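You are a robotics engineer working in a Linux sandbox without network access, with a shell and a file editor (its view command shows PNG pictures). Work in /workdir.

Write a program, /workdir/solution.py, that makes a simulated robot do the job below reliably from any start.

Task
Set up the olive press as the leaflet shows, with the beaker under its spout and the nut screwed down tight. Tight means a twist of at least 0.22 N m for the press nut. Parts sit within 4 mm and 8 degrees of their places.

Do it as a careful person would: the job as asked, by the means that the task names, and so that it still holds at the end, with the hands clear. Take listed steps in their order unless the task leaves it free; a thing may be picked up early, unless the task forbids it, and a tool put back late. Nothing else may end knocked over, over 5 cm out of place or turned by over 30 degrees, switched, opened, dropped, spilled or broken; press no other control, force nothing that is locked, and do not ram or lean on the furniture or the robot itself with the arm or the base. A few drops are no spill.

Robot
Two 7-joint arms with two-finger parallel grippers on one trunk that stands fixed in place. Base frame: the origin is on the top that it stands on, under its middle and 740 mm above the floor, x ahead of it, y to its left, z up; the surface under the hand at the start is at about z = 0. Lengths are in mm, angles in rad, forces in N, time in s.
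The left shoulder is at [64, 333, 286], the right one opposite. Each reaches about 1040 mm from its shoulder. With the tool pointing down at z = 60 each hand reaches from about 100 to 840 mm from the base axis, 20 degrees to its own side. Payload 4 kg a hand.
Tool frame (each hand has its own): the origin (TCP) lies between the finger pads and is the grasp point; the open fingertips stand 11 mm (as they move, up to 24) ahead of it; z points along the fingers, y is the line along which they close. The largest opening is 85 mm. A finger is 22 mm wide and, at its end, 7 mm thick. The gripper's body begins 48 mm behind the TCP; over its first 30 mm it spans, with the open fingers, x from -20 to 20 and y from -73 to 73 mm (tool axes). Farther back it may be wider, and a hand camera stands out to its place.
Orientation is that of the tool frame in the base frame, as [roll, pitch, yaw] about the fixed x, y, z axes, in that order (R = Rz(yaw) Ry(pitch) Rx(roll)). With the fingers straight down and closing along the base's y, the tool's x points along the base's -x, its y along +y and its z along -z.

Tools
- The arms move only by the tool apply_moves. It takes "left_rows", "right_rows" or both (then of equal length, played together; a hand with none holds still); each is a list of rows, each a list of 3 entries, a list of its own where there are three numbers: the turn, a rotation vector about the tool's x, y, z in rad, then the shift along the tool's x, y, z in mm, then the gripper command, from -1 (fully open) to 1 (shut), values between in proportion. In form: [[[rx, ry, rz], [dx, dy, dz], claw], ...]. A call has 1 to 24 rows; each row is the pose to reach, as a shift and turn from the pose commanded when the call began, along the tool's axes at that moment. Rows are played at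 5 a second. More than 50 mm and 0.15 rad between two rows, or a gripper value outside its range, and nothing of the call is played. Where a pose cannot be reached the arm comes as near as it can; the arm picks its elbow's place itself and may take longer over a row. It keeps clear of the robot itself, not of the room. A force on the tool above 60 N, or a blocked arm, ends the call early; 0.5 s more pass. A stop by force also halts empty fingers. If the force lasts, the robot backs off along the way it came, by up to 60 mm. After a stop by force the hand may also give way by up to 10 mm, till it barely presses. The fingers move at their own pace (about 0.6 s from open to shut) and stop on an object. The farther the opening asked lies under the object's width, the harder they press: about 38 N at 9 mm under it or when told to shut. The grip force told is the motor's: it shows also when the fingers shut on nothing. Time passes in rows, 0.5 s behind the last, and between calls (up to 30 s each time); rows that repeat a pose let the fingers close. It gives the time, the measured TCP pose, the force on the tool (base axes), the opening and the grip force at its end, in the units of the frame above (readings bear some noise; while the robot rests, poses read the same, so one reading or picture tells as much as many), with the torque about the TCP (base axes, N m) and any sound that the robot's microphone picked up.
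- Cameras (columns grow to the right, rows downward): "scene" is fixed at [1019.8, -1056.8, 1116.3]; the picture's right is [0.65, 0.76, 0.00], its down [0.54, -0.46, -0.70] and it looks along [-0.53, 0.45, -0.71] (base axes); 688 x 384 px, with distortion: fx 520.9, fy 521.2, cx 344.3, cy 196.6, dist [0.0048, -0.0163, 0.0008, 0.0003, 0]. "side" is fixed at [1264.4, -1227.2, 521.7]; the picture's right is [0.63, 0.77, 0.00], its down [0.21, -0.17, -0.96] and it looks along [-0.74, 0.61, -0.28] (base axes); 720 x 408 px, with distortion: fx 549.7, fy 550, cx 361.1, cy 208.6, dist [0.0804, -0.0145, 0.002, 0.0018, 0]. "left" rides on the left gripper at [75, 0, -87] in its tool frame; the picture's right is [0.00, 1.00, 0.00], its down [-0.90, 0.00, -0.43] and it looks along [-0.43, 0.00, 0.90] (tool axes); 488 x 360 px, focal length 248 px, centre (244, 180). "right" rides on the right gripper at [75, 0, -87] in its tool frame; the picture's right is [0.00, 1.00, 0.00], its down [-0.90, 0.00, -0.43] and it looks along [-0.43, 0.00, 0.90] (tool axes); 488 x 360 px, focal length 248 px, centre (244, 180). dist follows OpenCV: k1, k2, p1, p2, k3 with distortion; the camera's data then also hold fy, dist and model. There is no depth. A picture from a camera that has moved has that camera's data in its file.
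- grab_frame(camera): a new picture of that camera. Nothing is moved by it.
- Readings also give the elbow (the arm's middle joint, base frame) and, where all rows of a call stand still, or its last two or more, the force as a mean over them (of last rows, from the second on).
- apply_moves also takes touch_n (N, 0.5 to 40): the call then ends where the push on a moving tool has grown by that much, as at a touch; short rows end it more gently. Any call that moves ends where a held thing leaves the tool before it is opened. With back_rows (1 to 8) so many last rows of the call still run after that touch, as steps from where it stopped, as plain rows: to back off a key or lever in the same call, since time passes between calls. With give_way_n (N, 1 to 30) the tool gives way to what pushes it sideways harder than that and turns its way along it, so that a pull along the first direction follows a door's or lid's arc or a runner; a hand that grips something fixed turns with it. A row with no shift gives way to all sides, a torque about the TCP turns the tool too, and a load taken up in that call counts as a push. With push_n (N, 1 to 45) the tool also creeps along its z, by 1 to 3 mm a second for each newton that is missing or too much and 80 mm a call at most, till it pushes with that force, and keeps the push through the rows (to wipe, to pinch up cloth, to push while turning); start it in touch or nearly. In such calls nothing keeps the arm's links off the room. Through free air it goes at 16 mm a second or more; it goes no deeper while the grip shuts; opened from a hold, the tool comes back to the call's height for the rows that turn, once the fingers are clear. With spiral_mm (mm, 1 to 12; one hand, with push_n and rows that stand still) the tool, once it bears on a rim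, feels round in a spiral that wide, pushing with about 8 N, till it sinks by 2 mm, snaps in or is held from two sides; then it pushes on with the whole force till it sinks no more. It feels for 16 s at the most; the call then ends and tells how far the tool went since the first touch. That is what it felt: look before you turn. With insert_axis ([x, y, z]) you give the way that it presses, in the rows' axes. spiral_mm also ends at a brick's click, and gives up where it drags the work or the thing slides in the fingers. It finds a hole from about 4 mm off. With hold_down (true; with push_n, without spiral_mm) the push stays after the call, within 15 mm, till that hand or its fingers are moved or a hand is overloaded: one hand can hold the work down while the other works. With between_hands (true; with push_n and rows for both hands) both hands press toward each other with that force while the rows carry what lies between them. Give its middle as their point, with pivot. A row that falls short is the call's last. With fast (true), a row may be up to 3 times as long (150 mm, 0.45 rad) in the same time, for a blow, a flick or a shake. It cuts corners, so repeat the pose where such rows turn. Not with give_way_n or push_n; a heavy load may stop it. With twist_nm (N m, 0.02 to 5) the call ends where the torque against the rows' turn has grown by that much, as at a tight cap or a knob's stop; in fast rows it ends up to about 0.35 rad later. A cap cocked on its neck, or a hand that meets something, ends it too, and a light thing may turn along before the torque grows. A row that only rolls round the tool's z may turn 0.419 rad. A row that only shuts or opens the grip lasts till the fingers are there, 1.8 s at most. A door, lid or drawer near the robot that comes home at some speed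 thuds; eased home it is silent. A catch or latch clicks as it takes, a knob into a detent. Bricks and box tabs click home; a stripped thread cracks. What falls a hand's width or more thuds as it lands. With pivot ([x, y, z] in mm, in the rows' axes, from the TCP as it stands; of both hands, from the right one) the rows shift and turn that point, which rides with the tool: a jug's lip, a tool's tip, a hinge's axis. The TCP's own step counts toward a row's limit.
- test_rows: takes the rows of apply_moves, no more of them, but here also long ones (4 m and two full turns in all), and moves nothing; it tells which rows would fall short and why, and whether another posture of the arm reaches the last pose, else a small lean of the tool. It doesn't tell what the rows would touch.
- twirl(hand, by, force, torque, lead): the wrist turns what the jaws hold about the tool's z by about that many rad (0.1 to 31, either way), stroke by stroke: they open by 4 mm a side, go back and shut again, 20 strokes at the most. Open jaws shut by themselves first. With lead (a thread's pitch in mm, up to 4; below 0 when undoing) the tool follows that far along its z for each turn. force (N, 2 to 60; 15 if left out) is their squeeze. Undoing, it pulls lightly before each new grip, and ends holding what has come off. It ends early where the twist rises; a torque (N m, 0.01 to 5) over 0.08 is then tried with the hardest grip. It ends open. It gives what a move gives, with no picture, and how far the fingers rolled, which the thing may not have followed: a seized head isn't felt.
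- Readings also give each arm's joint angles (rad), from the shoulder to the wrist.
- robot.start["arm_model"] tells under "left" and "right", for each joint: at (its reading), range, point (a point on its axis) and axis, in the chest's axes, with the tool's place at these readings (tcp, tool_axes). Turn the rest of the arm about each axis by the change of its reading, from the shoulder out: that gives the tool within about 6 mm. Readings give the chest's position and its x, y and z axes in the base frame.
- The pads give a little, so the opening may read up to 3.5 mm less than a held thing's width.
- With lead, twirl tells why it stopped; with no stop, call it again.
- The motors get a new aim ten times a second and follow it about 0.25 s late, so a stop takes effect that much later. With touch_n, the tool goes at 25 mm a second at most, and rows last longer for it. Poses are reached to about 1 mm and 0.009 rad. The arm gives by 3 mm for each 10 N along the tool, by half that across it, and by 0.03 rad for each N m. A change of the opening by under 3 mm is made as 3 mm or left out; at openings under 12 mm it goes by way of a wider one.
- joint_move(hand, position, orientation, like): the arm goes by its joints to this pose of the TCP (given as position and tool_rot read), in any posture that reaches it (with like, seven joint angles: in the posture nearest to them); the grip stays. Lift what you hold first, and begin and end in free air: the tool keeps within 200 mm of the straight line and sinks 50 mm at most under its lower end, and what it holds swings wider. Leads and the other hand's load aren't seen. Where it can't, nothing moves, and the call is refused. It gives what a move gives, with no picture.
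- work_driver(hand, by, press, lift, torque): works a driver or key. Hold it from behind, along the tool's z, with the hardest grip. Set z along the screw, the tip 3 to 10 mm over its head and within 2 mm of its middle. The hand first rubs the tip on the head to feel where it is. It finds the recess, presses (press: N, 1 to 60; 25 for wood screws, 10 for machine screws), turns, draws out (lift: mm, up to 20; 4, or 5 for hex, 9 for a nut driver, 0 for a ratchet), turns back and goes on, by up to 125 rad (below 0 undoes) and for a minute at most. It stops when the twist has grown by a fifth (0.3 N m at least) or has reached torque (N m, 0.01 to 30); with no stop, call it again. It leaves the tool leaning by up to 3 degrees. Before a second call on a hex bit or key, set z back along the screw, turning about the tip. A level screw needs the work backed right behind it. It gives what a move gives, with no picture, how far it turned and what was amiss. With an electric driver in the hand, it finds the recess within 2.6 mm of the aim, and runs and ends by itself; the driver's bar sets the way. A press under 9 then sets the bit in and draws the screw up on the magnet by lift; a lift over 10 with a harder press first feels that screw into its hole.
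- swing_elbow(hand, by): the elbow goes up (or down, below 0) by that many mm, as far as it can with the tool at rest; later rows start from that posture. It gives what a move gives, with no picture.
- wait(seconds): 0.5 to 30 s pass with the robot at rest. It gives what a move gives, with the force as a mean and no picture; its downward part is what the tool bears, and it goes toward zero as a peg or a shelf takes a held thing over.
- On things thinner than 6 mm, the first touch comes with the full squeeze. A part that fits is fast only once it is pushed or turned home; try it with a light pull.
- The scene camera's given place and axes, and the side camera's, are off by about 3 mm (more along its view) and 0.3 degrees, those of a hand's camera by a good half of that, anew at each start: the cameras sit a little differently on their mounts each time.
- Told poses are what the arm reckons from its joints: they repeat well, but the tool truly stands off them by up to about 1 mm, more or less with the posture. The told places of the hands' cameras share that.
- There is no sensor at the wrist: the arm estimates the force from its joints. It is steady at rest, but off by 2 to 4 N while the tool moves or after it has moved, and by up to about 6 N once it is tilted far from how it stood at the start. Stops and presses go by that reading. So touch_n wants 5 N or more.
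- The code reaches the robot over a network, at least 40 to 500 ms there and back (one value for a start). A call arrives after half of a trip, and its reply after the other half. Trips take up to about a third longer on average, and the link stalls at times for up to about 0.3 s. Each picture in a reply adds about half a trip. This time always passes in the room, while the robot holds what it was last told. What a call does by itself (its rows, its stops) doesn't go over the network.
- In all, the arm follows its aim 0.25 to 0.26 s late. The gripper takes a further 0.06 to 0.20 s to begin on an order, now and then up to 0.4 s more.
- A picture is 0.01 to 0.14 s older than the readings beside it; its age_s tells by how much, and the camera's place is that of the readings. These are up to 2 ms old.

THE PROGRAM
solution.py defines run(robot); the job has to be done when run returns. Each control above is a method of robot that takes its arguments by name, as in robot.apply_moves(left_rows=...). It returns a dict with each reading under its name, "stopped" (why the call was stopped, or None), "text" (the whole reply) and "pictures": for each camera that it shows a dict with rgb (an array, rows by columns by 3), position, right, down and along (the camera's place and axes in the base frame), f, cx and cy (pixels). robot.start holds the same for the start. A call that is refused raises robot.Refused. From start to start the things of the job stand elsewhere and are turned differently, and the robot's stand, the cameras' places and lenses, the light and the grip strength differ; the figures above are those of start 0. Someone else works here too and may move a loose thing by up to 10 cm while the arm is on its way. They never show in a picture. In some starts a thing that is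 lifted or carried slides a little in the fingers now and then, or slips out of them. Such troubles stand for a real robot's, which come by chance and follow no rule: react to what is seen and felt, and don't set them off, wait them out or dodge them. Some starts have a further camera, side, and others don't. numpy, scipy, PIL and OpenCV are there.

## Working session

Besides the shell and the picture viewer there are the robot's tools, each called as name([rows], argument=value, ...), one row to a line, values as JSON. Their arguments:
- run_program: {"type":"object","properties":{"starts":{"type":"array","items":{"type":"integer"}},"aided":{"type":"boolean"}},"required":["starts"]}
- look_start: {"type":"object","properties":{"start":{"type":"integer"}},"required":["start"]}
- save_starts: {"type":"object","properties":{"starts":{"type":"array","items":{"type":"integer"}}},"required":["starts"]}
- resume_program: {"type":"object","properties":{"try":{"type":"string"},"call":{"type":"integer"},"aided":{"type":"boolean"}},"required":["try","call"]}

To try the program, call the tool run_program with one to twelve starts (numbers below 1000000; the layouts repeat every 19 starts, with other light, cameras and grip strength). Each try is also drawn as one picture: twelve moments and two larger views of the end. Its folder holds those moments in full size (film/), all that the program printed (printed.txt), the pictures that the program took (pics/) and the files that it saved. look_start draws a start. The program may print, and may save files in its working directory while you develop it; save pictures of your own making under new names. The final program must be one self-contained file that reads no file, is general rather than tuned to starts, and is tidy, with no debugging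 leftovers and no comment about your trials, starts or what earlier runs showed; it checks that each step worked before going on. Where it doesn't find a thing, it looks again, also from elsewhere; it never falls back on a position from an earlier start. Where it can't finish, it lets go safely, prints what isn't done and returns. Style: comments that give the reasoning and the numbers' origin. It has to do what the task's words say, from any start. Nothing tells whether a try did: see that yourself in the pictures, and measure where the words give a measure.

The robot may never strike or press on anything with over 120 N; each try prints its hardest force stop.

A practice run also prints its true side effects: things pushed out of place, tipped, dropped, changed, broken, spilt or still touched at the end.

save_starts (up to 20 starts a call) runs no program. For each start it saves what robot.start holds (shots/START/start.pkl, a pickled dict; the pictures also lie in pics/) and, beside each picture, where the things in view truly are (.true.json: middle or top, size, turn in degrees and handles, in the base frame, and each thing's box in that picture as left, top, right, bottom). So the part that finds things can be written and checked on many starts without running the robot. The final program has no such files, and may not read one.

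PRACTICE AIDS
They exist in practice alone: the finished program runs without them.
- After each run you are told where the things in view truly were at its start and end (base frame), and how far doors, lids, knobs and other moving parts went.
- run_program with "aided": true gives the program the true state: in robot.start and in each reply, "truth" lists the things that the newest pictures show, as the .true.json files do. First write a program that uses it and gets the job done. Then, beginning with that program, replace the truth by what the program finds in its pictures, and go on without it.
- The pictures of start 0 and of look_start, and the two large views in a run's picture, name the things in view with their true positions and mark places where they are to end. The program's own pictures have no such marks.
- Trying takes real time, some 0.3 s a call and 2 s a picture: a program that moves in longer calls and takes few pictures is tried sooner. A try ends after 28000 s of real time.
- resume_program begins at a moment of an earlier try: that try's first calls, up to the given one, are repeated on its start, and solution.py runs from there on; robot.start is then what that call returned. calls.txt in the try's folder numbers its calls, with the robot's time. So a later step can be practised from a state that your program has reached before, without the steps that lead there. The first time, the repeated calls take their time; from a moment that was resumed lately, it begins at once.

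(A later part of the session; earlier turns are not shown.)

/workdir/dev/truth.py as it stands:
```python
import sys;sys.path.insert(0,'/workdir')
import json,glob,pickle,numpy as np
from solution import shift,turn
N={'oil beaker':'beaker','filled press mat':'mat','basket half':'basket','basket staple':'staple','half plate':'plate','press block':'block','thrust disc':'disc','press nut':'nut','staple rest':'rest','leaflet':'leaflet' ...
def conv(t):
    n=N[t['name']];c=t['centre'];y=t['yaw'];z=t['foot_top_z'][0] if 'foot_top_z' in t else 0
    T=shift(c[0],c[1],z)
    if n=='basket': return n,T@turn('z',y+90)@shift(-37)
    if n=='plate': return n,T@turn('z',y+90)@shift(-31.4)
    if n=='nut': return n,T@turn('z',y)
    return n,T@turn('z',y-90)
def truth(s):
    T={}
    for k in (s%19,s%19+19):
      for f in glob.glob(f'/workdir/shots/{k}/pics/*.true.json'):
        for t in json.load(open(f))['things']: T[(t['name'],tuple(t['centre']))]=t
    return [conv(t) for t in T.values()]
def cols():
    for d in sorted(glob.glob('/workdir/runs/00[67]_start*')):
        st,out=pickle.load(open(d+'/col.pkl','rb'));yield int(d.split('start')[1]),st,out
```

View /workdir/start0/pics/000_scene.png

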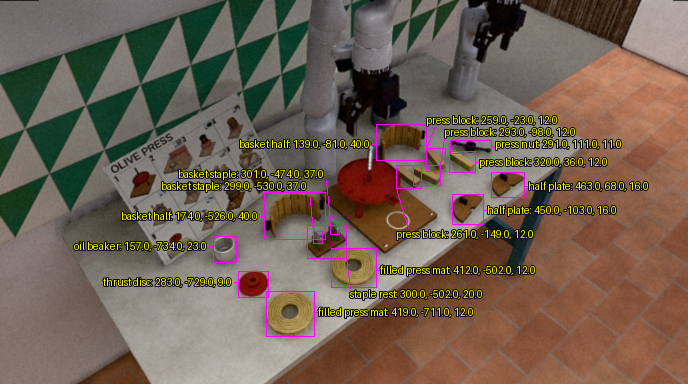

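```bash
cd /workdir; ls runs/013_start2 | head -150 | tr '\n' ' '; echo; cat runs/013_start2/log.txt | cut -c1-220 | head -230; ls v | tr '\n' ' '
```

```text
calls.txt film film.png log.txt o092_rev.jpg o099_held.jpg o109_held.jpg o114_held.jpg o122_insp.jpg o128_rev.jpg o135_held.jpg o139_held.jpg o144_held.jpg o152_insp.jpg o163_insp.jpg o168_rev.jpg o175_held.jpg o178_held.jpg o183_held.jpg o191_insp.jpg o202_insp.jpg o209_rev.jpg o216_held.jpg o219_held.jpg o224_held.jpg o232_insp.jpg o239_rev.jpg o246_held.jpg o251_held.jpg o256_held.jpg o264_insp.jpg o268_rev.jpg o275_held.jpg o280_held.jpg o284_held.jpg o292_insp.jpg o298_rev.jpg o305_held.jpg o308_held.jpg o312_held.jpg o320_insp.jpg o327_rev.jpg o334_held.jpg o338_held.jpg o343_held.jpg o351_insp.jpg o362_rev.jpg o369_held.jpg o374_held.jpg o379_held.jpg o387_insp.jpg o391_rev.jpg o398_held.jpg o403_rev.jpg o407_rev.jpg o411_rev.jpg o418_held.jpg o421_held.jpg o426_held.jpg o434_insp.jpg o440_rev.jpg o447_held.jpg o452_held.jpg o457_held.jpg o465_insp.jpg o474_rev.jpg o481_held.jpg o485_held.jpg o489_held.jpg o497_insp.jpg o505_rev.jpg o514_rev.jpg o518_rev.jpg o525_held.jpg o529_held.jpg o533_held.jpg o541_insp.jpg o546_rev.jpg o553_held.jpg o557_held.jpg o561_held.jpg o569_insp.jpg o574_rev.jpg o581_held.jpg o585_held.jpg o589_held.jpg o592_held.jpg o600_held.jpg pics printed.txt solution.py state00.pkl state01.pkl state02.pkl state03.pkl state04.pkl state05.pkl state06.pkl state07.pkl state08.pkl state09.pkl state10.pkl state11.pkl state12.pkl state13.pkl state14.pkl state20.pkl 
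[29 46s]     swing [-11.1, -425.1, 690.2]
[34 56s]     swing [191.0, -396.9, 680.2]
[36 60s]     swing [193.9, -471.0, 658.9]
[51 92s] press [ 245.2 -299.9    0.     0.     0.     0.1] [(array([0. , 0. , 0.4]), array([-0.5, -0.4,  0.4, -0. ,  0. ,  0. ])), (array([ 0.3, -0.7,  0.8]), array([-2.5,  1.9,  1.1,  0.2, -0.1, -0.1]))]
[84 139s]   review 7 gone [] new [('leaflet', [108.0, -641.0]), ('basket half', [220.0, -60.0]), ('basket half', [254.0, -519.0]), ('mat', [426.0, -667.0]), ('mat', [429.0, -504.0]), ('staple rest', [310.0, -504.0]), ('s
[84 139s] STATE 0
[85 139s] plan beaker right at [ 183.4 -680.3    0.1] lean 20 room 20.0/12.1 ease 24/5
[88 171s]     swing [222.1, -449.0, 656.0]
[90 175s]     swing [197.9, -499.8, 645.0]
[92 176s]   review 1 gone [] new [] moved [] lacks []
[96 185s]     r 1  [ 186.2 -679.9   46.9] F [-0.1  2.1  1.2] Mz 0.28 el [ 234. -535.  610.] w 55.3 41.4 
[99 188s]   held [-0.  -0.  -0.2  0.1 -0.6  0. ] share [92 93 93 92] n 369 w 55.3
[102 204s]     swing [182.9, -459.9, 667.0]
[104 211s]     swing [213.0, -473.9, 650.0]
[106 217s]     swing [259.1, -443.9, 639.0]
[109 221s]   held [ 0.  -0.  -0.2  0.2 -0.7  0.3] share [90 89 89 90] n 370 w 55.3
[110 222s]     r 1  [ 398.  -301.   145.7] F [0.7 1.6 0.8] Mz 0.24 el [ 264. -426.  641.] w 55.3 41.8 
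[114 231s]   held [ 0.1 -0.  -0.3  0.3 -0.6  0.6] share [95 95 95 95] n 302 w 55.3
[115 232s]     r 1 {'touch_n': 9.0} [ 375.9 -301.7   63.9] F [0.7 2.6 0.1] Mz 0.39 el [ 305. -435.  611.] w 55.3 41.6 
[116 235s]     r 8 {'touch_n': 9.0} [ 376.6 -301.1   62.9] F [0.5 0.3 1.2] Mz 0.29 el [ 307. -434.  610.] w 55.3 41.6 stopped in row 7 (right hand): the force on the tool changed by as much as was asked; the 
[122 242s]   inspect beaker [129.1  -0.4  15.5] yaw 150.0 share 0.95
[122 242s] STATE 1
[123 242s] plan mat right at [ 426.2 -667.    -0. ] lean -45 room 20.0/5.2 ease 44/42
[126 253s]     swing [373.9, -396.1, 558.0]
[128 254s]   review 1 gone [] new [] moved [('thrust disc', np.float64(1.9))] lacks []
[132 263s]     r 1  [ 461.9 -678.1   34.3] F [-0.1 -1.6  2.7] Mz 0.15 el [ 409. -402.  509.] w 37.2 40.7 
[135 266s]   held [ 2.  -0.4  0.8 -1.7 -0.1  2.1] share [89 92 92 92] n 273 w 36.4
[139 276s]   held [ 2.  -0.5  1.1 -1.7 -0.1  2.1] share [95 95 95 94] n 275 w 36.4
[140 277s]     r 1  [ 292.1 -304.3  270.9] F [ 1.5 -2.5 -2.5] Mz 0.03 el [ 175. -264.  685.] w 36.4 38.0 
[144 289s]   held [ 2.2 -0.5  0.6 -2.  -0.2  2.2] share [90 91 91 90] n 267 w 36.4
[145 291s]     r 1 {'touch_n': 9.0} [ 292.1 -304.2  112.9] F [ 2.  -0.3 -2.1] Mz 0.24 el [ 277. -194.  619.] w 36.4 37.8 
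[146 293s]     r 8 {'touch_n': 9.0} [ 292.  -304.4  110.4] F [ 1.9 -1.6  0.2] Mz 0.03 el [ 279. -192.  618.] w 36.4 37.9 stopped in row 8 (right hand): the force on the tool changed by as much as was asked; the 
[152 302s]   inspect mat [ 8.6 -2.2 75.6] yaw -15.0 share 0.99
[163 325s]   inspect mat [ 0.6 -0.2 76. ] yaw 0.0 share 1.0
[163 325s] STATE 2
[164 325s] plan mat right at [ 428.6 -503.9   -0.1] lean -45 room 20.0/4.9 ease 45/31
[168 335s]   review 1 gone [] new [] moved [] lacks []
[172 343s]     r 1  [ 461.4 -522.6   33.1] F [0.6 2.6 3.4] Mz -0.17 el [ 337. -559.  505.] w 38.1 41.2 
[175 347s]   held [ 0.3 -0.9 -0.5  0.1 -0.2 -0.1] share [95 96 96 96] n 270 w 38.1
[178 354s]   held [ 0.2 -1.  -0.6  0.  -0.2 -0.5] share [90 90 90 90] n 271 w 38.1
[179 356s]     r 1  [ 290.5 -295.5  269. ] F [-0.9  3.2 -1. ] Mz 0.09 el [ 153. -368.  695.] w 38.1 41.0 
[183 366s]   held [ 0.5 -0.9 -0.8  0.3 -0.2 -0.2] share [93 92 92 91] n 268 w 38.1
[184 368s]     r 1 {'touch_n': 9.0} [ 290.5 -295.4  133.4] F [-0.3  1.2  0.9] Mz 0.02 el [ 265. -416.  643.] w 38.1 40.8 
[191 380s]   inspect mat [ 8.6  2.2 98.8] yaw 15.0 share 0.96
[202 402s]   inspect mat [ 0.8  1.2 98.7] yaw -0.0 share 0.92
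[202 402s] STATE 3
[205 409s] plan basket half left at [220.  -60.2   0.4] lean 20 room 20.0/9.3 ease 11/26
[209 417s]   review 1 gone [] new [] moved [] lacks []
[213 425s]     l 1  [172.7  -9.5  81.4] F [-1.   2.8 -0.3] Mz 0.12 el [196. 189. 658.] w 8.8 42.0 
[216 428s]   held [-0.1  0.3  0.2  1.1  0.4 -0.2] share [93 92 92 93] n 617 w 8.8
[219 435s]   held [-0.   0.2  0.2  1.1  0.4 -0.2] share [89 88 88 89] n 645 w 8.8
[220 438s]     l 1  [ 182.8 -271.7  305.6] F [-1.1 -1.2 -1.1] Mz 0.03 el [124. 118. 644.] w 8.8 41.9 
[224 448s]   held [ 0.1  0.2 -0.2  1.   0.4 -0.1] share [89 88 88 88] n 629 w 8.8
[225 451s]     l 1 {'touch_n': 9.0} [ 182.9 -272.5  159.8] F [-1.3  0.1 -1.9] Mz 0.1 el [140.  81. 615.] w 8.8 41.8 
[232 464s]   inspect basket half [ 1.   0.3 75.5] yaw 179.8 share 0.94
[232 464s] STATE 4
[235 471s] plan basket half right at [ 253.8 -518.8    0.2] lean 20 room 20.0/9.8 ease 10/24
[239 484s]   review 1 gone [] new [] moved [] lacks []
[243 492s]     r 1  [ 190.3 -495.3   81.2] F [-2.6  1.7  2.5] Mz -0.04 el [ 125. -491.  669.] w 9.2 41.5 
[246 495s]   held [ 0.4 -0.3 -0.1 -1.   0.9  0.5] share [86 86 86 86] n 414 w 9.2
[251 512s]   held [ 0.3 -0.3  0.1 -1.3  0.6  0.3] share [85 86 86 85] n 396 w 9.2
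[252 514s]     r 1  [ 310.8 -317.6  256.7] F [-0.8  0.2 -1.3] Mz 0.01 el [  85. -321.  706.] w 9.2 41.3 
[254 521s]     r 1 {'touch_n': 9.0} [ 310.6 -317.5  161. ] F [-0.2 -0.2  0.6] Mz 0.07 el [ 148. -284.  695.] w 9.2 41.9 
[256 522s]   held [ 0.1 -0.3  0.1 -1.4  1.   0.1] share [84 84 84 84] n 410 w 9.2
[257 525s]     r 1 {'touch_n': 9.0} [ 310.6 -317.7  159.4] F [-0.7 -0.6 -1.5] Mz 0.0 el [ 147. -284.  695.] w 9.2 41.9 
[258 527s]     r 7 {'touch_n': 9.0} [ 310.6 -317.3  156.5] F [0.5 0.3 1.5] Mz -0.02 el [ 151. -282.  694.] w 9.2 41.8 stopped in row 7 (right hand): the force on the tool changed by as much as was asked; the 
[264 536s]   inspect basket half [-0.1  0.5 75.4] yaw 0.2 share 0.89
[264 536s] STATE 5
[265 536s] plan staple right at [ 310.2 -533.4   14.1] lean -15 room 9.3/2.9 ease 26/26
[268 543s]   review 1 gone [] new [] moved [] lacks []
[272 551s]     r 1  [ 311.  -538.9   71. ] F [ 0.4 -0.1  1.9] Mz 0.06 el [ 205. -503.  641.] w 34.0 41.3 
[275 555s]   held [-4.5  0.8  4.8  0.9  3.1  0.8] share [74 81 81 83] n 151 w 34.0
[280 569s]   held [-4.7  0.7  3.3 -0.6  6.8 -0.4] share [81 83 82 84] n 151 w 34.0
[284 577s]   held [-5.   0.6  3.7 -0.6  6.6 -0.4] share [94 95 95 94] n 99 w 34.0
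[285 578s]     r 1 {'touch_n': 9.0} [ 244.2 -205.4  177.9] F [0.3 0.2 1. ] Mz 0.16 el [ 191. -310.  685.] w 34.0 41.8 
[286 581s]     r 9 {'touch_n': 9.0} [ 244.4 -204.8  173.6] F [-0.1  0.2  1.1] Mz 0.02 el [ 195. -308.  684.] w 34.0 42.2 stopped in row 9 (right hand): the force on the tool changed by as much as was asked; the 
[292 589s]   inspect staple [ -0.9  83.6 115.4] yaw -0.6 share 0.77
[292 589s] STATE 6
[293 589s] plan staple right at [ 308.9 -477.2   14. ] lean -15 room 9.5/3.8 ease 21/15
[298 600s]   review 1 gone [] new [] moved [] lacks []
[302 608s]     r 1  [ 309.7 -483.1   70.7] F [0.5 1.5 3.3] Mz 0.17 el [ 206. -474.  653.] w 34.0 41.8 
[305 612s]   held [-0.7 -0.8  0.3  0.3  0.7  0.4] share [82 82 82 83] n 149 w 34.0
[308 616s]   held [-1.  -1.1  0.4 -0.4  1.2 -0.1] share [84 83 83 82] n 150 w 34.0
[309 618s]     r 1  [ 243.9 -389.4  232.3] F [-1.1  1.1  0.5] Mz 0.05 el [  35. -317.  706.] w 34.0 41.9 
[312 623s]   held [-0.6 -1.3 -0.4 -0.7  2.1 -0.1] share [96 92 92 93] n 102 w 34.0
[314 628s]     r 7 {'touch_n': 9.0} [ 244.3 -389.6  173.5] F [0.1 1.4 2.1] Mz 0.19 el [  79. -352.  706.] w 34.0 41.4 stopped in row 7 (right hand): the force on the tool changed by as much as was asked; the 
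[320 636s]   inspect staple [ -0.9 -81.5 115.6] yaw -179.2 share 0.92
[320 636s] STATE 7
[323 641s] plan half plate left at [ 461.3 -102.2    0.7] lean 11 room 20.0/7.6 ease 18/20
[327 649s]   review 1 gone [] new [] moved [] lacks []
[331 658s]     l 1  [418.4 -95.2  41.1] F [0.9 0.8 1.5] Mz -0.04 el [182.  44. 569.] w 8.0 41.7 
[334 662s]   held [-0.2  0.2  0.3  0.2 -0.1  0. ] share [88 88 88 88] n 414 w 8.0
[336 669s]     swing [73.0, 7.8, 555.8]
[338 670s]   held [-0.2  0.3  0.3  0.2  0.   0. ] share [89 88 88 89] n 401 w 8.0
[339 672s]     l 1  [ 201.6 -298.5  277.9] F [-0.8  2.2  1.1] Mz -0.12 el [ 73.   7. 556.] w 8.0 41.6 
[343 682s]   held [-0.2  0.4  0.4  0.1  0.1  0. ] share [95 95 95 95] n 292 w 8.0
[344 684s]     l 1 {'touch_n': 9.0} [ 201.8 -298.8  165.9] F [-0.1  1.6 -0.7] Mz -0.06 el [ 63.  -3. 542.] w 8.0 42.0 
[351 695s]   inspect half plate [  0.   -0.  121.6] yaw 179.6 share 0.97
[351 695s] STATE 8
[354 703s] plan half plate right at [453.7  75.5   0.4] lean 0 room 20.0/9.9 ease 29/14
[357 714s]     swing [305.1, -324.9, 628.0]
[359 719s]     swing [282.9, -159.1, 599.2]
[362 722s]   review 1 gone [] new [] moved [] lacks []
[366 730s]     r 1  [412.5  73.1  39.3] F [-0.3 -0.6  0. ] Mz 0.02 el [ 295. -122.  566.] w 8.0 41.5 
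[369 734s]   held [ 0.6  0.1 -0.7 -0.1 -0.   0.2] share [95 92 92 93] n 263 w 8.0
[374 749s]   held [ 1.8  0.2 -0.7  0.1 -1.7  0.2] share [95 94 94 93] n 256 w 8.0
[375 751s]     r 1  [ 284.4 -300.2  275.5] F [ 0.1  1.7 -0.1] Mz 0.12 el [  -6. -382.  698.] w 8.0 41.4 
[379 760s]   held [ 1.7  0.2 -0.2  0.1 -2.4  0.3] share [92 93 93 89] n 107 w 8.0
[381 764s]     r 8 {'touch_n': 9.0} [ 284.7 -299.8  161.6] F [1.4 0.3 1.2] Mz -0.03 el [  67. -332.  707.] w 8.0 42.2 stopped in row 7 (right hand): the force on the tool changed by as much as was asked; the 
[387 772s]   inspect half plate [  0.4  -0.1 121.5] yaw 0.5 share 0.93
[387 772s] STATE 9
[388 772s] plan block right at [ 315.5 -135.9    0.2] lean -25 room 18.9/2.6 ease 41/43
[391 778s]   review 1 gone [] new [] moved [] lacks []
[395 787s]     r 1  [ 335.1 -127.9   38.3] F [1.1 2.  2.2] Mz 0.37 el [ 295. -143.  580.] w 24.0 41.8 
[398 790s]   held [-1.4  0.   1.   0.1 -0.2 -0.1] share [98 98 98 98] n 127 w 24.0
[399 792s]     r 16  [ 335.3 -128.8  182.6] F [1.1 1.  0.7] Mz 0.12 el [ 224. -192.  648.] w 0.0 30.2 stopped in row 5 (right hand): the held thing left the tool; the commanded pose is now the
[400 794s]     r 1  [ 335.3 -128.9  182.3] F [0.9 1.  0.2] Mz 0.18 el [ 225. -191.  647.] w 0.0 30.1 
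[403 797s]   review 1 gone [] new [] moved [] lacks ['block']
[407 802s]   review 1 gone [] new [('block', [397.0, -115.0])] moved [] lacks []
[408 802s] plan block right at [ 396.8 -115.2   -0.1] lean -25 room 20.0/2.6 ease 47/43
[411 809s]   review 1 gone [] new [] moved [] lacks []
[415 817s]     r 1  [ 417.2 -113.    37.2] F [0.6 0.4 1.8] Mz 0.37 el [ 339. -154.  547.] w 24.0 41.3 
[418 820s]   held [-1.5 -0.   0.4 -0.2 -0.3  0.2] share [98 98 98 98] n 128 w 24.0
[421 826s]   held [-1.3 -0.  -1.  -0.1  0.3  0.1] share [93 95 95 96] n 129 w 24.0
[422 828s]     r 1  [ 266.7 -268.7  273. ] F [0.  1.2 0.4] Mz 0.11 el [ 124. -304.  701.] w 24.0 41.4 
[426 836s]   held [ 0.1  0.1 -0.8  0.2 -0.7  0. ] share [99 98 98 99] n 100 w 24.0
[434 849s]   inspect block [  0.5  30.7 133.5] yaw -0.0 share 0.98
[434 849s] STATE 10
[435 849s] plan block right at [320.   25.1   0.2] lean -25 room 5.6/2.2 ease 11/42
[440 861s]   review 1 gone [] new [] moved [('block', np.float64(2.4))] lacks []
[444 868s]     r 1  [299.5  25.   38.3] F [-0.3  0.7  2.1] Mz -0.33 el [165. -85. 611.] w 24.0 41.7 
[447 872s]   held [-0.8 -0.1  0.1 -0.3 -0.8 -0. ] share [97 98 98 98] n 129 w 24.0
[452 887s]   held [-1.5  0.   1.3 -0.1  3.  -0.1] share [98 97 97 97] n 125 w 24.0
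[457 897s]   held [-0.1 -0.   1.2 -0.2  2.   0.1] share [100 100 100  99] n 94 w 24.0
[459 902s]     r 8 {'touch_n': 9.0} [ 267.6 -330.8  172.1] F [1.8 1.7 1.4] Mz 0.24 el [ 203. -290.  680.] w 24.0 41.4 stopped in row 8 (right hand): the force on the tool changed by as much as was asked; the 
[465 910s]   inspect block [  1.4 -31.  133.5] yaw -0.2 share 0.94
[465 910s] STATE 11
[467 916s]     swing [206.9, -393.9, 675.0]
[469 920s]     swing [194.0, -469.9, 658.9]
[470 920s] plan block left at [311.4 -68.3  -0.5] lean 25 room 2.1/2.1 ease 17/20
[474 928s]   review 1 gone [] new [] moved [] lacks []
[478 938s]     l 1  [290.8 -68.9  37.1] F [0.6 1.4 0.5] Mz -0.11 el [ 62.  39. 590.] w 24.0 42.4 
[481 941s]   held [ 1.8 -0.  -0.8 -0.1 -4.   0.9] share [98 98 98 97] n 130 w 24.0
[485 950s]   held [ 0.1 -0.  -0.8 -0.1 -1.   0.3] share [98 98 98 98] n 128 w 24.0
[489 958s]   held [ 0.2  0.1 -0.9  0.1 -0.9  0.4] share [95 96 96 95] n 127 w 24.0
[490 960s]     l 1 {'touch_n': 9.0} [ 214.4 -278.7  197.2] F [ 0.4 -1.4  2. ] Mz 0.04 el [199. 131. 629.] w 24.0 41.2 
[497 971s]   inspect block [-31.2  -0.1 157.5] yaw -89.7 share 1.0
[497 971s] STATE 12
[500 979s] plan block right at [329.2 -22.6  -0.8] lean -25 room 20.0/3.1 ease 46/30
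[505 990s]   review 1 gone [] new [] moved [('block', np.float64(1.5))] lacks []
[509 999s]     r 1  [348.5 -22.1  37.8] F [0.  0.2 1. ] Mz 0.11 el [ 337. -165.  556.] w 24.0 41.6 
[510 1001s]     r 6  [348.5 -22.1  66.3] F [1.7 0.8 0.2] Mz 0.25 el [ 325. -173.  572.] w 0.0 34.1 stopped in row 6 (right hand): the held thing left the tool; the commanded pose is now the
[514 1006s]   review 1 gone [] new [('block', [331.0, -25.0])] moved [] lacks []
[515 1006s] plan block right at [330.9 -25.2  -0.3] lean -25 room 20.0/3.1 ease 46/30
[518 1010s]   review 1 gone [] new [] moved [] lacks []
[522 1019s]     r 1  [351.8 -24.7  37.7] F [0.9 2.7 1.5] Mz 0.54 el [ 337. -166.  557.] w 24.0 41.3 
[525 1022s]   held [-1.5  0.2  0.2  0.6  0.3 -0.5] share [98 98 98 98] n 127 w 24.0
[529 1030s]   held [-1.5 -0.1  0.4 -0.3 -0.1  0. ] share [92 95 94 94] n 128 w 24.0
[530 1032s]     r 1  [ 276.9 -277.6  273.2] F [-0.9  1.4 -0.6] Mz 0.38 el [  71. -332.  706.] w 24.0 41.7 
[533 1038s]   held [-1.2  0.1 -0.2 -0.   0.2 -0.1] share [95 96 96 95] n 128 w 24.0
[534 1040s]     r 1 {'touch_n': 9.0} [ 276.  -277.1  197.4] F [-0.2 -0.1  0. ] Mz 0.25 el [ 128. -309.  701.] w 24.0 41.8 
[541 1050s]   inspect block [ 31.    1.4 157.3] yaw 89.8 share 0.97
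[541 1050s] STATE 13
[542 1050s] plan thrust disc right at [ 286.1 -696.    -0. ] lean 0 room 20.0/8.4 ease 15/17
[546 1059s]   review 1 gone [] new [] moved [('thrust disc', np.float64(1.6))] lacks []
[550 1068s]     r 1  [ 288.1 -695.4   31.3] F [-0.8  1.5  1.5] Mz 0.21 el [ 223. -545.  609.] w 31.6 41.9 
[553 1072s]   held [-0.2 -0.  -0.4 -0.2 -0.2  0. ] share [93 92 92 92] n 345 w 31.6
[557 1081s]   held [-0.1  0.  -0.8 -0.   0.   0. ] share [94 93 93 93] n 344 w 31.6
[558 1083s]     r 1  [ 245.8 -299.5  266.7] F [-0.3  1.3 -1.2] Mz 0.1 el [ -40. -351.  694.] w 31.6 41.8 
[561 1088s]   held [-0.1 -0.  -0.6 -0.1 -0.2  0.2] share [94 95 95 94] n 316 w 31.6
[562 1090s]     r 1 {'touch_n': 9.0} [ 245.7 -300.1  214.2] F [ 0.8  0.  -0.6] Mz 0.02 el [ -11. -346.  700.] w 31.6 41.7 
[563 1092s]     r 7 {'touch_n': 9.0} [ 244.5 -299.9  212.5] F [ 0.3  0.5 -0.9] Mz 0.05 el [ -11. -346.  700.] w 31.6 41.9 stopped in row 7 (right hand): the force on the tool changed by as much as was asked; the 
[569 1100s]   inspect thrust disc [ -0.4  -0.4 181.2] yaw -75.0 share 0.9
[569 1100s] STATE 14
[570 1100s] plan nut right at [297.9 107.    0. ] lean 0 room 17.7/13.7 ease 23/24
[574 1109s]   review 1 gone [] new [] moved [] lacks []
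[578 1118s]     r 1  [298.4 105.8  27.8] F [0.  0.9 0.9] Mz 0.08 el [254. -94. 575.] w 34.0 41.9 
[581 1122s]   held [ 0.1  0.1  0.3  0.2 -0.2 -0.1] share [92 92 92 92] n 328 w 34.0
[585 1133s]   held [-0.1  0.   0.6 -0.1 -0.6 -0.1] share [93 94 94 94] n 326 w 34.0
[586 1134s]     r 1  [ 245.2 -299.8  262.9] F [-0.4  1.1 -0.1] Mz 0.13 el [ -45. -284.  691.] w 34.0 42.0 
[589 1138s]   held [-0.2  0.   0.6 -0.1 -0.7 -0.1] share [95 94 94 94] n 325 w 34.0
[590 1142s]     r 21 {'touch_n': 8} [ 245.2 -300.3  237.7] F [ 0.4  1.3 -0.6] Mz 0.17 el [ -30. -290.  695.] w 34.0 42.1 stopped in row 15 (right hand): the force on the tool changed by as much as was asked; the
[590 1142s] clock: 1144.3
left_position: [349.2, 330.3, 398.5]
left_tool_rot: [3.14, -0.005, -0.002]
left_wrist_force: [1.0, 1.6, 0.7]
left_mean force: [0.88, 1.4, 0.8]
left_moment: [-0.11, 0.15, -0.13]
left_gripper_width: 85.2
left_grip_force: 0.1
left_joint angles: [0.07, -0.065, 0.07, 1.628, 0.003, 1.574, 0.002]
left_elbow: [33.2, 336.8, 706.0]
right_position: [245.2, -300.3, 237.7]
right_tool_rot: [-3.136, -0.007, 1.833]
right_wrist_force: [1.4, -2.4, -1.3]
right_mean force: [1.19, -1.92, -1.15]
right_moment: [-0.79, 0.17, 0.17]
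right_gripper_width: 34.0
right_grip_force: 42.1
right_joint angles: [-0.483, -0.229, -0.482, 2.265, -0.126, 1.091, 1.902]
right_elbow: [-29.9, -290.0, 695.0]
chest position: [-0.0, -0.2, 285.8]
chest axes: [[1.0, 0.0, 0.0], [0.0, 1.0, 0.0001], [0.0, -0.0001, 1.0]]
[592 1146s]   held [ 0.5 -0.1 -0.1 -0.4 -0.6 -0.2] share [92 91 91 91] n 329 w 34.0
[593 1148s]     r 4 {'push_n': 6} [ 244.9 -300.4  237.5] F [-2.8 -0.5  4.4] Mz 0.13 el [ -31. -278.  693.] w 34.0 41.2 
[593 1148s]     [-0.6 -0.2  0.1]
[594 1150s]     r 4 {'push_n': 6} [ 244.8 -300.3  237.4] F [-1.8 -0.8  4.1] Mz 0.18 el [ -30. -264.  692.] w 34.0 41.7 
[594 1150s]     [-0.5  0.   0.2]
[595 1152s]     r 4 {'push_n': 6} [ 244.7 -300.1  237.2] F [-2.6 -1.3  6.2] Mz 0.21 el [ -29. -247.  689.] w 34.0 41.6 
[595 1152s]     [-0.6 -0.2  0.2]
[596 1153s]     r 4 {'push_n': 6} [ 244.8 -299.9  237. ] F [-1.4 -1.3  4.4] Mz 0.08 el [ -24. -224.  684.] w 34.0 41.3 
[596 1153s]     [-0.6  0.2  0.1]
[597 1155s]     r 4 {'push_n': 6} [ 244.8 -299.8  236.8] F [-1.7 -1.   0.6] Mz 0.19 el [ -18. -190.  675.] w 34.0 41.7 
[597 1155s]     [-0.7 -0.1  0.2]
[598 1157s]     r 4 {'push_n': 6} [ 244.9 -299.8  236.6] F [-0.5  2.   4.9] Mz 0.08 el [  -2. -148.  660.] w 34.0 41.6 
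[598 1157s]     [-0.6  0.1  0.1]
[600 1158s]   held [ 0.  -0.1 -0.3 -0.2  0.6 -0.3] share [94 94 94 95] n 329 w 34.0
[600 1158s] STATE 20
a.png b.png c.png 
```

```bash
cd /workdir; cat dev/x_nut.py; cat runs/015_start1/log.txt | cut -c1-200 | head -150; ls runs/013_start2/film
```

```text
def run(robot):
    j=Job(Spy(robot));restore(j,STATE);arm=j.arms['right'];nut=j.scene.all(NUT)[0];rb=j.robot
    def mom(n=4):
        m=[]
        for i in range(n): arm.read(rb.wait(seconds=.5));m.append(arm.moment[2])
        return '%.2f+-%.2f'%(np.mean(m),np.std(m))
    def insp():
        pic=arm.picture()
        nut.pose,sh=max((j.scene.sight(Thing(NUT,nut.pose@turn('z',a)),[pic],(.5,.5,1.5,1,1,4),0) for a in (0,)),key=lambda r:r[1] or 0)
        nut.pose,sh,_=match(NUT.mesh,nut.pose,[pic],(.5,.5,1.5,1,1,6));overlay(LAST[0],[(NUT.mesh,nut.pose,[])],'nut')
        log('nut',(inv(j.press)@nut.pose)[:3,3],'yaw %.1f'%bearing(nut.pose[:,0]),sh)
    j.scene.things.remove(nut)
    g=GRASPS[NUT][0]
    def extra(r): return [l for l in r['text'].split('\n') if not l.startswith(('left','right','chest','clock'))]
    try:
      arm.grip(46);arm.go([shift(z=22)@arm.pose]);insp()
      tool=max((q@g.tool@turn('z',38) for q in alike(NUT,nut.pose)),key=lambda t:-abs(arm.posture(t)[2]-90))
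      tool=shift(*j.press[:2,3],tool[2,3]+3)@pointing_down(bearing(tool[:,0]))
      for k in range(13):
        up=shift(z=20)@tool;arm.claw=1-2*46/WIDEST
        arm.go([between(shift(z=up[2,3]-arm.pose[2,3])@arm.pose,up,0)]+[up@turn('z',a) for a in np.arange(wrap(bearing(tool[:,0])-bearing(arm.pose[:,0])-120)+120,0,-7.9)]+[up,tool]);arm.grip(0)
        p=arm.pose;r=rb.apply_moves(**arm.rows([p@shift(z=a/180)@turn('z',a) for a in np.arange(7.5,181,7.5)]),twist_nm=.45);arm.read(r)
        log('stroke',k,'turned %.1f'%apart(p,arm.pose)[1],'z',arm.pose[2,3].round(1),'F',arm.force,'M',arm.moment[2],'w',arm.opening,np.degrees(arm.joints[6]).round(),arm.elbow,extra(r))
        if arm.stopped and arm.pose[2,3]<231.5: break
        arm.grip(46);tool=shift(z=-1)@tool
      log('rest',mom());nut.pose=shift(245,-300,199)@turn('z',bearing(arm.pose[:,0])+43);insp()
      for i in range(30):
        p=arm.pose;r=rb.apply_moves(**arm.rows([p@turn('z',1.5),p@turn('z',3)]));arm.read(r);m=arm.moment[2]
        log('   step %.1f'%apart(p,arm.pose)[1],'M',m,mom(3),'yaw %.1f'%bearing(arm.pose[:,0]),'w',arm.opening,arm.force,extra(r))
        if i%5==4: nut.pose=shift(245,-300,199)@turn('z',bearing(arm.pose[:,0])+44);insp()
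        if m>2.5 or any('crack' in l for l in extra(r)): break
      arm.grip(46);log('open',mom())
    except Exception as e: log(traceback.format_exc())
    arm.grip(46);arm.go([shift(z=40)@arm.pose],pace=10);insp()
[554 1007s] nut [  0.1  -0.  209.8] yaw -75.8 0.9407894736842105
[556 1014s]     r 1  [ 245.3 -299.9  239.9] F [-0.2 -1.3  2.5] Mz -0.08 el [ -29. -337.  697.] w 33.6 32.0 
[557 1020s] stroke 0 turned 179.8 z 239.4 F [ 3.1 -3.9  0.2] M -0.17 w 33.6 -105.0 [ -33. -266.  691.] []
[561 1029s]     r 1  [ 245.  -300.2  238.7] F [ 2.1 -2.   0.1] Mz -0.23 el [ -29. -342.  697.] w 33.1 31.8 
[562 1035s] stroke 1 turned 180.0 z 238.2 F [ 1.1 -3.9  0.1] M 0.04 w 32.9 -108.0 [ -31.9 -276.9  692.9] []
[566 1045s]     r 1  [ 245.1 -300.1  238.7] F [ 0.5 -3.   4.6] Mz -0.02 el [ -29. -347.  697.] w 32.9 31.9 
[567 1050s] stroke 2 turned 179.9 z 238.2 F [ 0.4 -4.8  4.8] M -0.01 w 32.9 -110.0 [ -31.  -284.8  694.2] []
[571 1060s]     r 1  [ 244.8 -300.6  236.6] F [-0.1 -1.   1.5] Mz -0.07 el [ -27. -352.  697.] w 33.1 31.6 
[572 1066s] stroke 3 turned 179.9 z 235.9 F [-0.1  0.9  1.4] M -0.26 w 32.9 -111.0 [ -30.9 -296.8  696.2] []
[576 1076s]     r 1  [ 245.2 -299.8  236.3] F [ 0.  -0.2  1.5] Mz -0.12 el [ -24. -358.  697.] w 33.1 31.7 
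[577 1081s] stroke 4 turned 179.9 z 235.6 F [0.1 0.2 0.9] M 0.1 w 32.9 -113.0 [ -30.9 -305.   696. ] []
[581 1091s]     r 1  [ 245. -300.  235.] F [ 0.7 -2.7  2.4] Mz -0.12 el [ -23. -362.  697.] w 32.9 31.8 
[582 1097s] stroke 5 turned 179.8 z 234.5 F [ 1.2 -1.6  2.3] M -0.08 w 32.9 -115.0 [ -28.1 -311.1  697. ] []
[586 1107s]     r 1  [ 244.9 -300.5  233.9] F [1.3 0.1 2.4] Mz -0.19 el [ -23. -366.  697.] w 33.1 31.9 
[587 1113s] stroke 6 turned 179.7 z 233.3 F [ 1.3 -0.4  2.3] M -0.12 w 32.9 -116.0 [ -28.  -313.7  697. ] []
[591 1123s]     r 1  [ 245.4 -299.7  233.6] F [ 1.4 -2.8  1.7] Mz -0.09 el [ -19. -371.  697.] w 33.1 31.5 
[592 1129s] stroke 7 turned 179.7 z 233.1 F [ 0.  -2.3  5.2] M -0.13 w 32.9 -117.0 [ -28.  -320.1  696.9] []
[596 1138s]     r 1  [ 245.2 -300.2  231.5] F [ 3.2 -0.5  0.9] Mz -0.16 el [ -18. -374.  697.] w 33.1 31.9 
[597 1145s] stroke 8 turned 179.8 z 231.0 F [1.4 0.3 2.8] M -0.15 w 32.9 -118.0 [ -25.9 -328.   698. ] []
[601 1154s]     r 1  [ 245.1 -300.1  231.7] F [ 0.2 -1.1  2.6] Mz -0.15 el [ -16. -382.  696.] w 33.1 31.8 
[602 1160s] stroke 9 turned 179.7 z 231.1 F [-0.2 -0.6  0.9] M -0.14 w 32.9 -119.0 [ -25.9 -332.9  697.9] []
[606 1170s]     r 1  [ 245.2 -300.   230.5] F [ 3.8 -2.2  0. ] Mz -0.28 el [ -13. -385.  697.] w 33.1 31.8 
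[607 1177s] stroke 10 turned 179.7 z 229.9 F [ 1.6 -0.5  1.3] M -0.13 w 32.9 -120.0 [ -24.1 -337.   698. ] []
[611 1187s]     r 1  [ 245.3 -300.   229. ] F [ 1.  -1.5  1.1] Mz -0.1 el [ -11. -391.  696.] w 33.1 31.8 
[612 1189s]     r 24 {'twist_nm': 0.45} [ 245.3 -300.1  228.8] F [ 1.6 -0.2  1.5] Mz -0.26 el [ -16. -376.  697.] w 32.9 32.1 stopped in row 7 (right hand): the torque grew by the amount asked; the co
[612 1189s] stroke 11 turned 42.5 z 229.1 F [ 1.6 -0.2  1.5] M -0.26 w 32.9 9.0 [ -16.1 -376.   697.1] ['stopped in row 7 (right hand): the torque grew by the amount asked; the commanded pose is now t
[616 1194s] rest -0.27+-0.16
[618 1196s] nut [ -0.   -0.4 199. ] yaw 68.9 0.921161825726141
[622 1201s]    step 1.8 M 0.57 0.24+-0.26 yaw 22.0 w 32.9 [ 1.1 -1.2  1.9] []
[626 1206s]    step 1.8 M 0.8 0.17+-0.22 yaw 19.1 w 32.9 [ 1.6 -0.4  1. ] []
[630 1211s]    step 1.7 M 0.86 0.36+-0.12 yaw 16.2 w 32.9 [ 1.9 -1.6  1.7] []
[634 1216s]    step 1.4 M 1.02 0.57+-0.16 yaw 13.4 w 32.9 [ 1.3 -1.3  1.2] []
[638 1222s]    step 1.4 M 1.01 0.39+-0.25 yaw 10.6 w 32.9 [0.8 0.3 0.7] []
[640 1223s] nut [ -0.1  -0.4 198.8] yaw 54.9 0.8806584362139918
[644 1228s]    step 1.3 M 1.23 0.58+-0.18 yaw 7.6 w 32.9 [1.  0.4 0.7] []
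[648 1233s]    step 1.3 M 1.29 0.80+-0.14 yaw 4.7 w 32.9 [ 1.2 -1.8  1.1] []
[652 1238s]    step 1.2 M 1.28 0.74+-0.36 yaw 1.9 w 32.9 [ 0.8 -0.7  1.6] []
[656 1244s]    step 1.4 M 1.71 0.80+-0.29 yaw -1.3 w 32.9 [ 0.9 -1.   1.5] []
[660 1249s]    step 1.0 M 1.51 0.75+-0.06 yaw -3.9 w 32.9 [ 1.1 -2.6  1. ] []
[662 1250s] nut [ -0.3  -0.3 198.7] yaw 41.0 0.9159663865546218
[666 1255s]    step 1.2 M 1.6 0.88+-0.15 yaw -6.7 w 32.9 [ 0.9 -1.5  1.2] []
[670 1260s]    step 1.3 M 1.9 1.16+-0.17 yaw -9.9 w 32.9 [ 0.8 -0.9  0.9] []
[674 1266s]    step 0.9 M 1.78 1.15+-0.23 yaw -12.4 w 32.9 [ 0.6 -2.1  1.7] []
[678 1271s]    step 1.1 M 2.05 1.39+-0.21 yaw -15.3 w 32.9 [ 1.  -2.6  1.2] []
[682 1276s]    step 1.0 M 2.07 1.44+-0.16 yaw -18.2 w 32.9 [ 1.6 -2.2  1.4] []
[684 1277s] nut [ -0.2  -0.3 198.9] yaw 27.1 0.9541666666666667
[688 1283s]    step 1.0 M 2.02 1.49+-0.24 yaw -21.0 w 32.9 [ 0.7 -3.2  1. ] []
[692 1288s]    step 1.0 M 2.25 1.69+-0.22 yaw -23.7 w 32.9 [ 1.1 -2.5  1.3] []
[696 1293s]    step 1.0 M 2.55 1.89+-0.21 yaw -26.6 w 32.9 [ 1.3 -2.8  1.4] []
[701 1299s] open 1.20+-0.07
[705 1303s] nut [ -0.   -0.4 199.3] yaw 17.9 0.9393939393939394
00_0s.png
01_34s.png
02_75s.png
03_124s.png
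04_196s.png
05_277s.png
06_385s.png
07_536s.png
08_703s.png
09_871s.png
10_1021s.png
11_1159s.png
```

View /workdir/runs/013_start2/film.png

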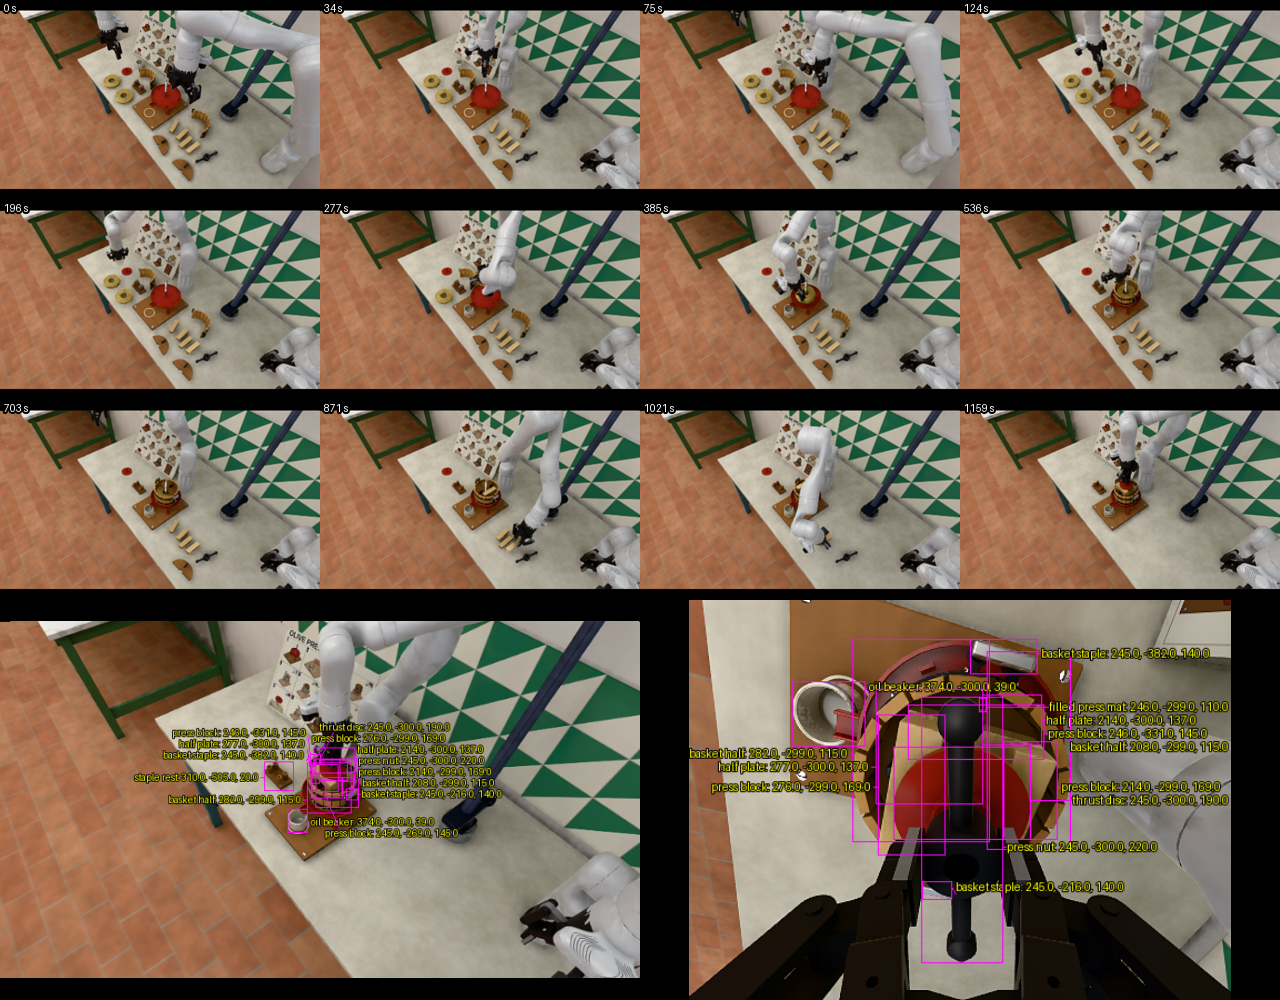

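```bash
cd /workdir; cat dev/leafm.py | head -40; ls pics | head; ls dev/*.png; cat dev/rect.py | head -30
```

```text
from truth import *
from rect import rect
import cv2
ims=[]
for s,st,out in cols():
    if s not in (13,9): continue
    T=[T for n,T in truth(s) if n=='leaflet'][0]
    for p in ([st['pictures']['right']] if s==9 else [out[1]['shot']]):
        E=shift(*p['position']);E[:3,:3]=np.array([p['right'],p['down'],p['along']]).T
        q=dict(rgb=p['rgb'],f=248.5,c=np.array([243.5,179.5]))
        O=(T@shift(95,0,0))[:3,3];U=T[:3,1];V=T[:3,:3]@[-.5,0,.866]
        ims.append(rect(q,E,O,U,V,(-240,240),(-20,310),3,tick=20))
cv2.imwrite('/workdir/v/a.png',np.vstack(ims))
dev/p7.png
dev/p8.png
from eng import *
def rect(p,T,O,U,V,ur,vr,k,gam=.7,tick=10):
    u=np.arange(ur[0],ur[1],1/k)+.5/k;v=np.arange(vr[1],vr[0],-1/k)-.5/k
    uu,vv=np.meshgrid(u,v);X=np.array(O)+uu.reshape(-1,1)*np.array(U)+vv.reshape(-1,1)*np.array(V)
    q=prj(p,ap(np.linalg.inv(T),X)).astype(np.float32).reshape(*uu.shape,2)
    im=cv2.remap(p['rgb'][:,:,::-1].copy(),q[...,0],q[...,1],cv2.INTER_CUBIC)
    im=((im/255.)**gam*255).astype(np.uint8)
    for a in range(int(np.ceil(ur[0]/tick))*tick,int(ur[1]),tick):
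        x=int((a-ur[0])*k);cv2.putText(im,str(a),(x-8,12),0,.35,(0,255,255))
        for b in range(int(np.ceil(vr[0]/tick))*tick,int(vr[1]),tick):
            y=int((vr[1]-b)*k);im[y-1:y+1,x-1:x+1]=(0,255,0)
    for b in range(int(np.ceil(vr[0]/tick))*tick,int(vr[1]),tick): cv2.putText(im,str(b),(0,int((vr[1]-b)*k)+4),0,.35,(0,255,255))
    return im
```

View /workdir/dev/p8.png

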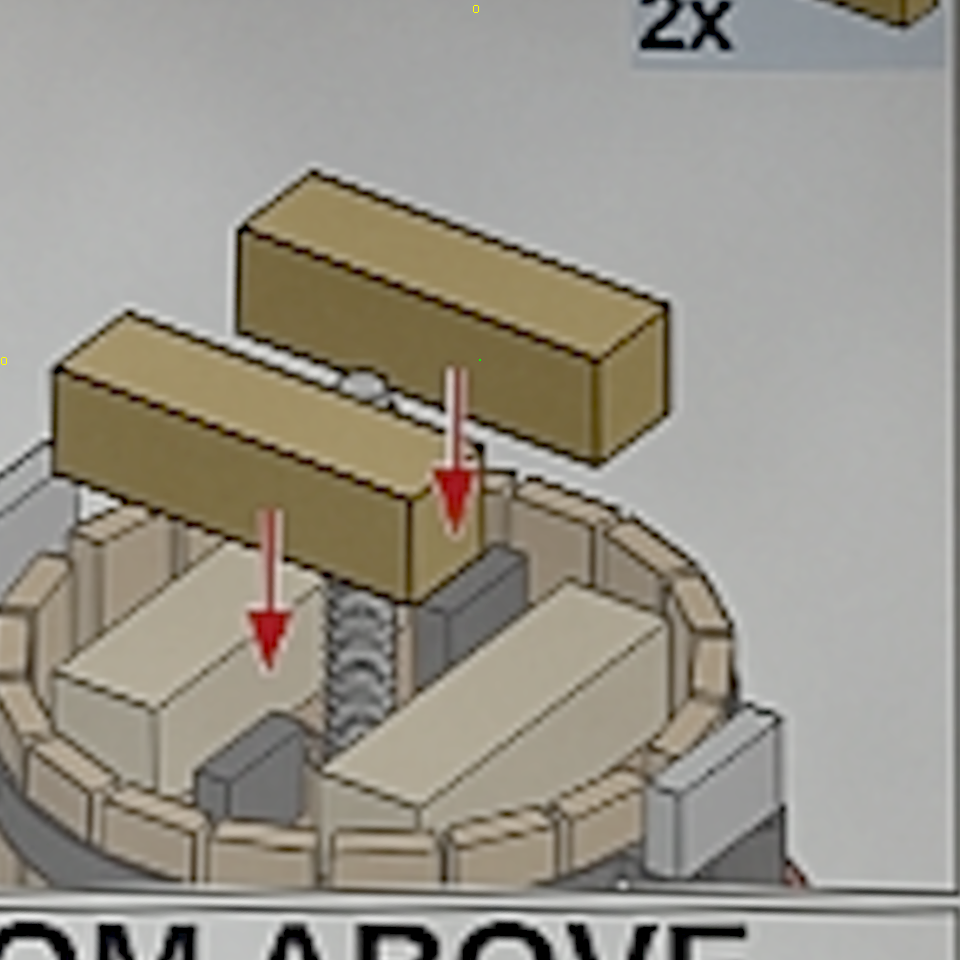

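```bash
cd /workdir/dev; OMP_NUM_THREADS=1 python3 leafm.py; python3 -c "
import cv2;im=cv2.imread('/workdir/v/a.png');print(im.shape);cv2.imwrite('/workdir/v/a.png',cv2.resize(im,None,fx=.7,fy=.7,interpolation=cv2.INTER_AREA))"; cat truth.py | head -40; cat t_plan.py
```

```text
(1980, 1440, 3)
import sys;sys.path.insert(0,'/workdir')
import json,glob,pickle,numpy as np
from solution import shift,turn
N={'oil beaker':'beaker','filled press mat':'mat','basket half':'basket','basket staple':'staple','half plate':'plate','press block':'block','thrust disc':'disc','press nut':'nut','staple rest':'rest','leaflet':'leaflet'}
def conv(t):
    n=N[t['name']];c=t['centre'];y=t['yaw'];z=t['foot_top_z'][0] if 'foot_top_z' in t else 0
    T=shift(c[0],c[1],z)
    if n=='basket': return n,T@turn('z',y+90)@shift(-37)
    if n=='plate': return n,T@turn('z',y+90)@shift(-31.4)
    if n=='nut': return n,T@turn('z',y)
    return n,T@turn('z',y-90)
def truth(s):
    T={}
    for k in (s%19,s%19+19):
      for f in glob.glob(f'/workdir/shots/{k}/pics/*.true.json'):
        for t in json.load(open(f))['things']: T[(t['name'],tuple(t['centre']))]=t
    return [conv(t) for t in T.values()]
def cols():
    for d in sorted(glob.glob('/workdir/runs/00[67]_start*')):
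        st,out=pickle.load(open(d+'/col.pkl','rb'));yield int(d.split('start')[1]),st,out
from truth import *
from solution import *
import time,types
np.set_printoptions(suppress=True,precision=1,linewidth=170)
K=dict(beaker=BEAKER,mat=MAT,basket=BASKET,plate=PLATE,block=BLOCK,disc=DISC,nut=NUT,rest=REST,leaflet=LEAFLET,press=PRESS,staple=STAPLE)
for s in map(int,sys.argv[1:]):
    st=pickle.load(open(f'/workdir/shots/{s}/start.pkl','rb'));rb=types.SimpleNamespace(start=st);arms=[Arm(rb,'right'),Arm(rb,'left')]
    sc=Scene()
    for n,T in truth(s):
        T=T@shift(98) if n=='leaflet' else T
        if not any(t.kind is K[n] and apart(t.pose,T)[0]<5 for t in sc.things): sc.things.append(Thing(K[n],T))
    rest=[t for t in sc.things if t.kind is MAT]
    P=shift(245,-350 if min(t.pose[1,3] for t in sc.all(BLOCK))<-165 else -300);sc.things.append(Thing(PRESS,P))
    F=TRAY_FLOOR
    steps=[(BEAKER,shift(BEAKER_RING,0,15)),(MAT,shift(z=F)),(MAT,shift(z=F+23)),(BASKET,shift(z=F)@turn('z',180)),(BASKET,shift(z=F)),(STAPLE,shift(0,82.5,F+40)),(STAPLE,shift(0,-82.5,F+40)),
      (PLATE,shift(z=F+46)@turn('z',180)),(PLATE,shift(z=F+46)),(BLOCK,shift(0,31,F+58)),(BLOCK,shift(0,-31,F+58)),(BLOCK,shift(-31,0,F+82)@turn('z',90)),(BLOCK,shift(31,0,F+82)@turn('z',90)),(DISC,shift(z=F+106)),(NUT,shift(z=216))]
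    line=[];t0=time.time()
    for k,g in steps:
        th=[t for t in sc.all(k) if t.loose]
        if not th: line.append('none');continue
        goals=lambda grasp,arm:[q@shift(9) if k is MAT else q for q in (alike(k,P@g) if k is not NUT else alike(DISC,P@g))]
        pl=plans(sc,arms,th,goals)
        if not pl: line.append("NOPLAN "+k.name+str(th[0].pose[:2,3]));th[0].pose=P@g;th[0].loose=False;continue
        pl=pl[0];c=sc.cloud(pl.thing);G=pl.grasp
        lean=np.degrees(np.arcsin(G.tool[2,0]))
        line.append('%s:%s l%d c%.1f r%.0f/%.1f e%d/%d'%(k.name[-5:],pl.arm.name[0],round(lean),G.cost-abs(lean)/60,room(pl.pick,G.opening,c),room(pl.place,G.release,c),pl.arm.ease(pl.pick),pl.arm.ease(pl.place)))
        pl.thing.pose=P@g;pl.thing.loose=False
    print(s,P[1,3],'%.0fs'%(time.time()-t0),' | '.join(line))
```

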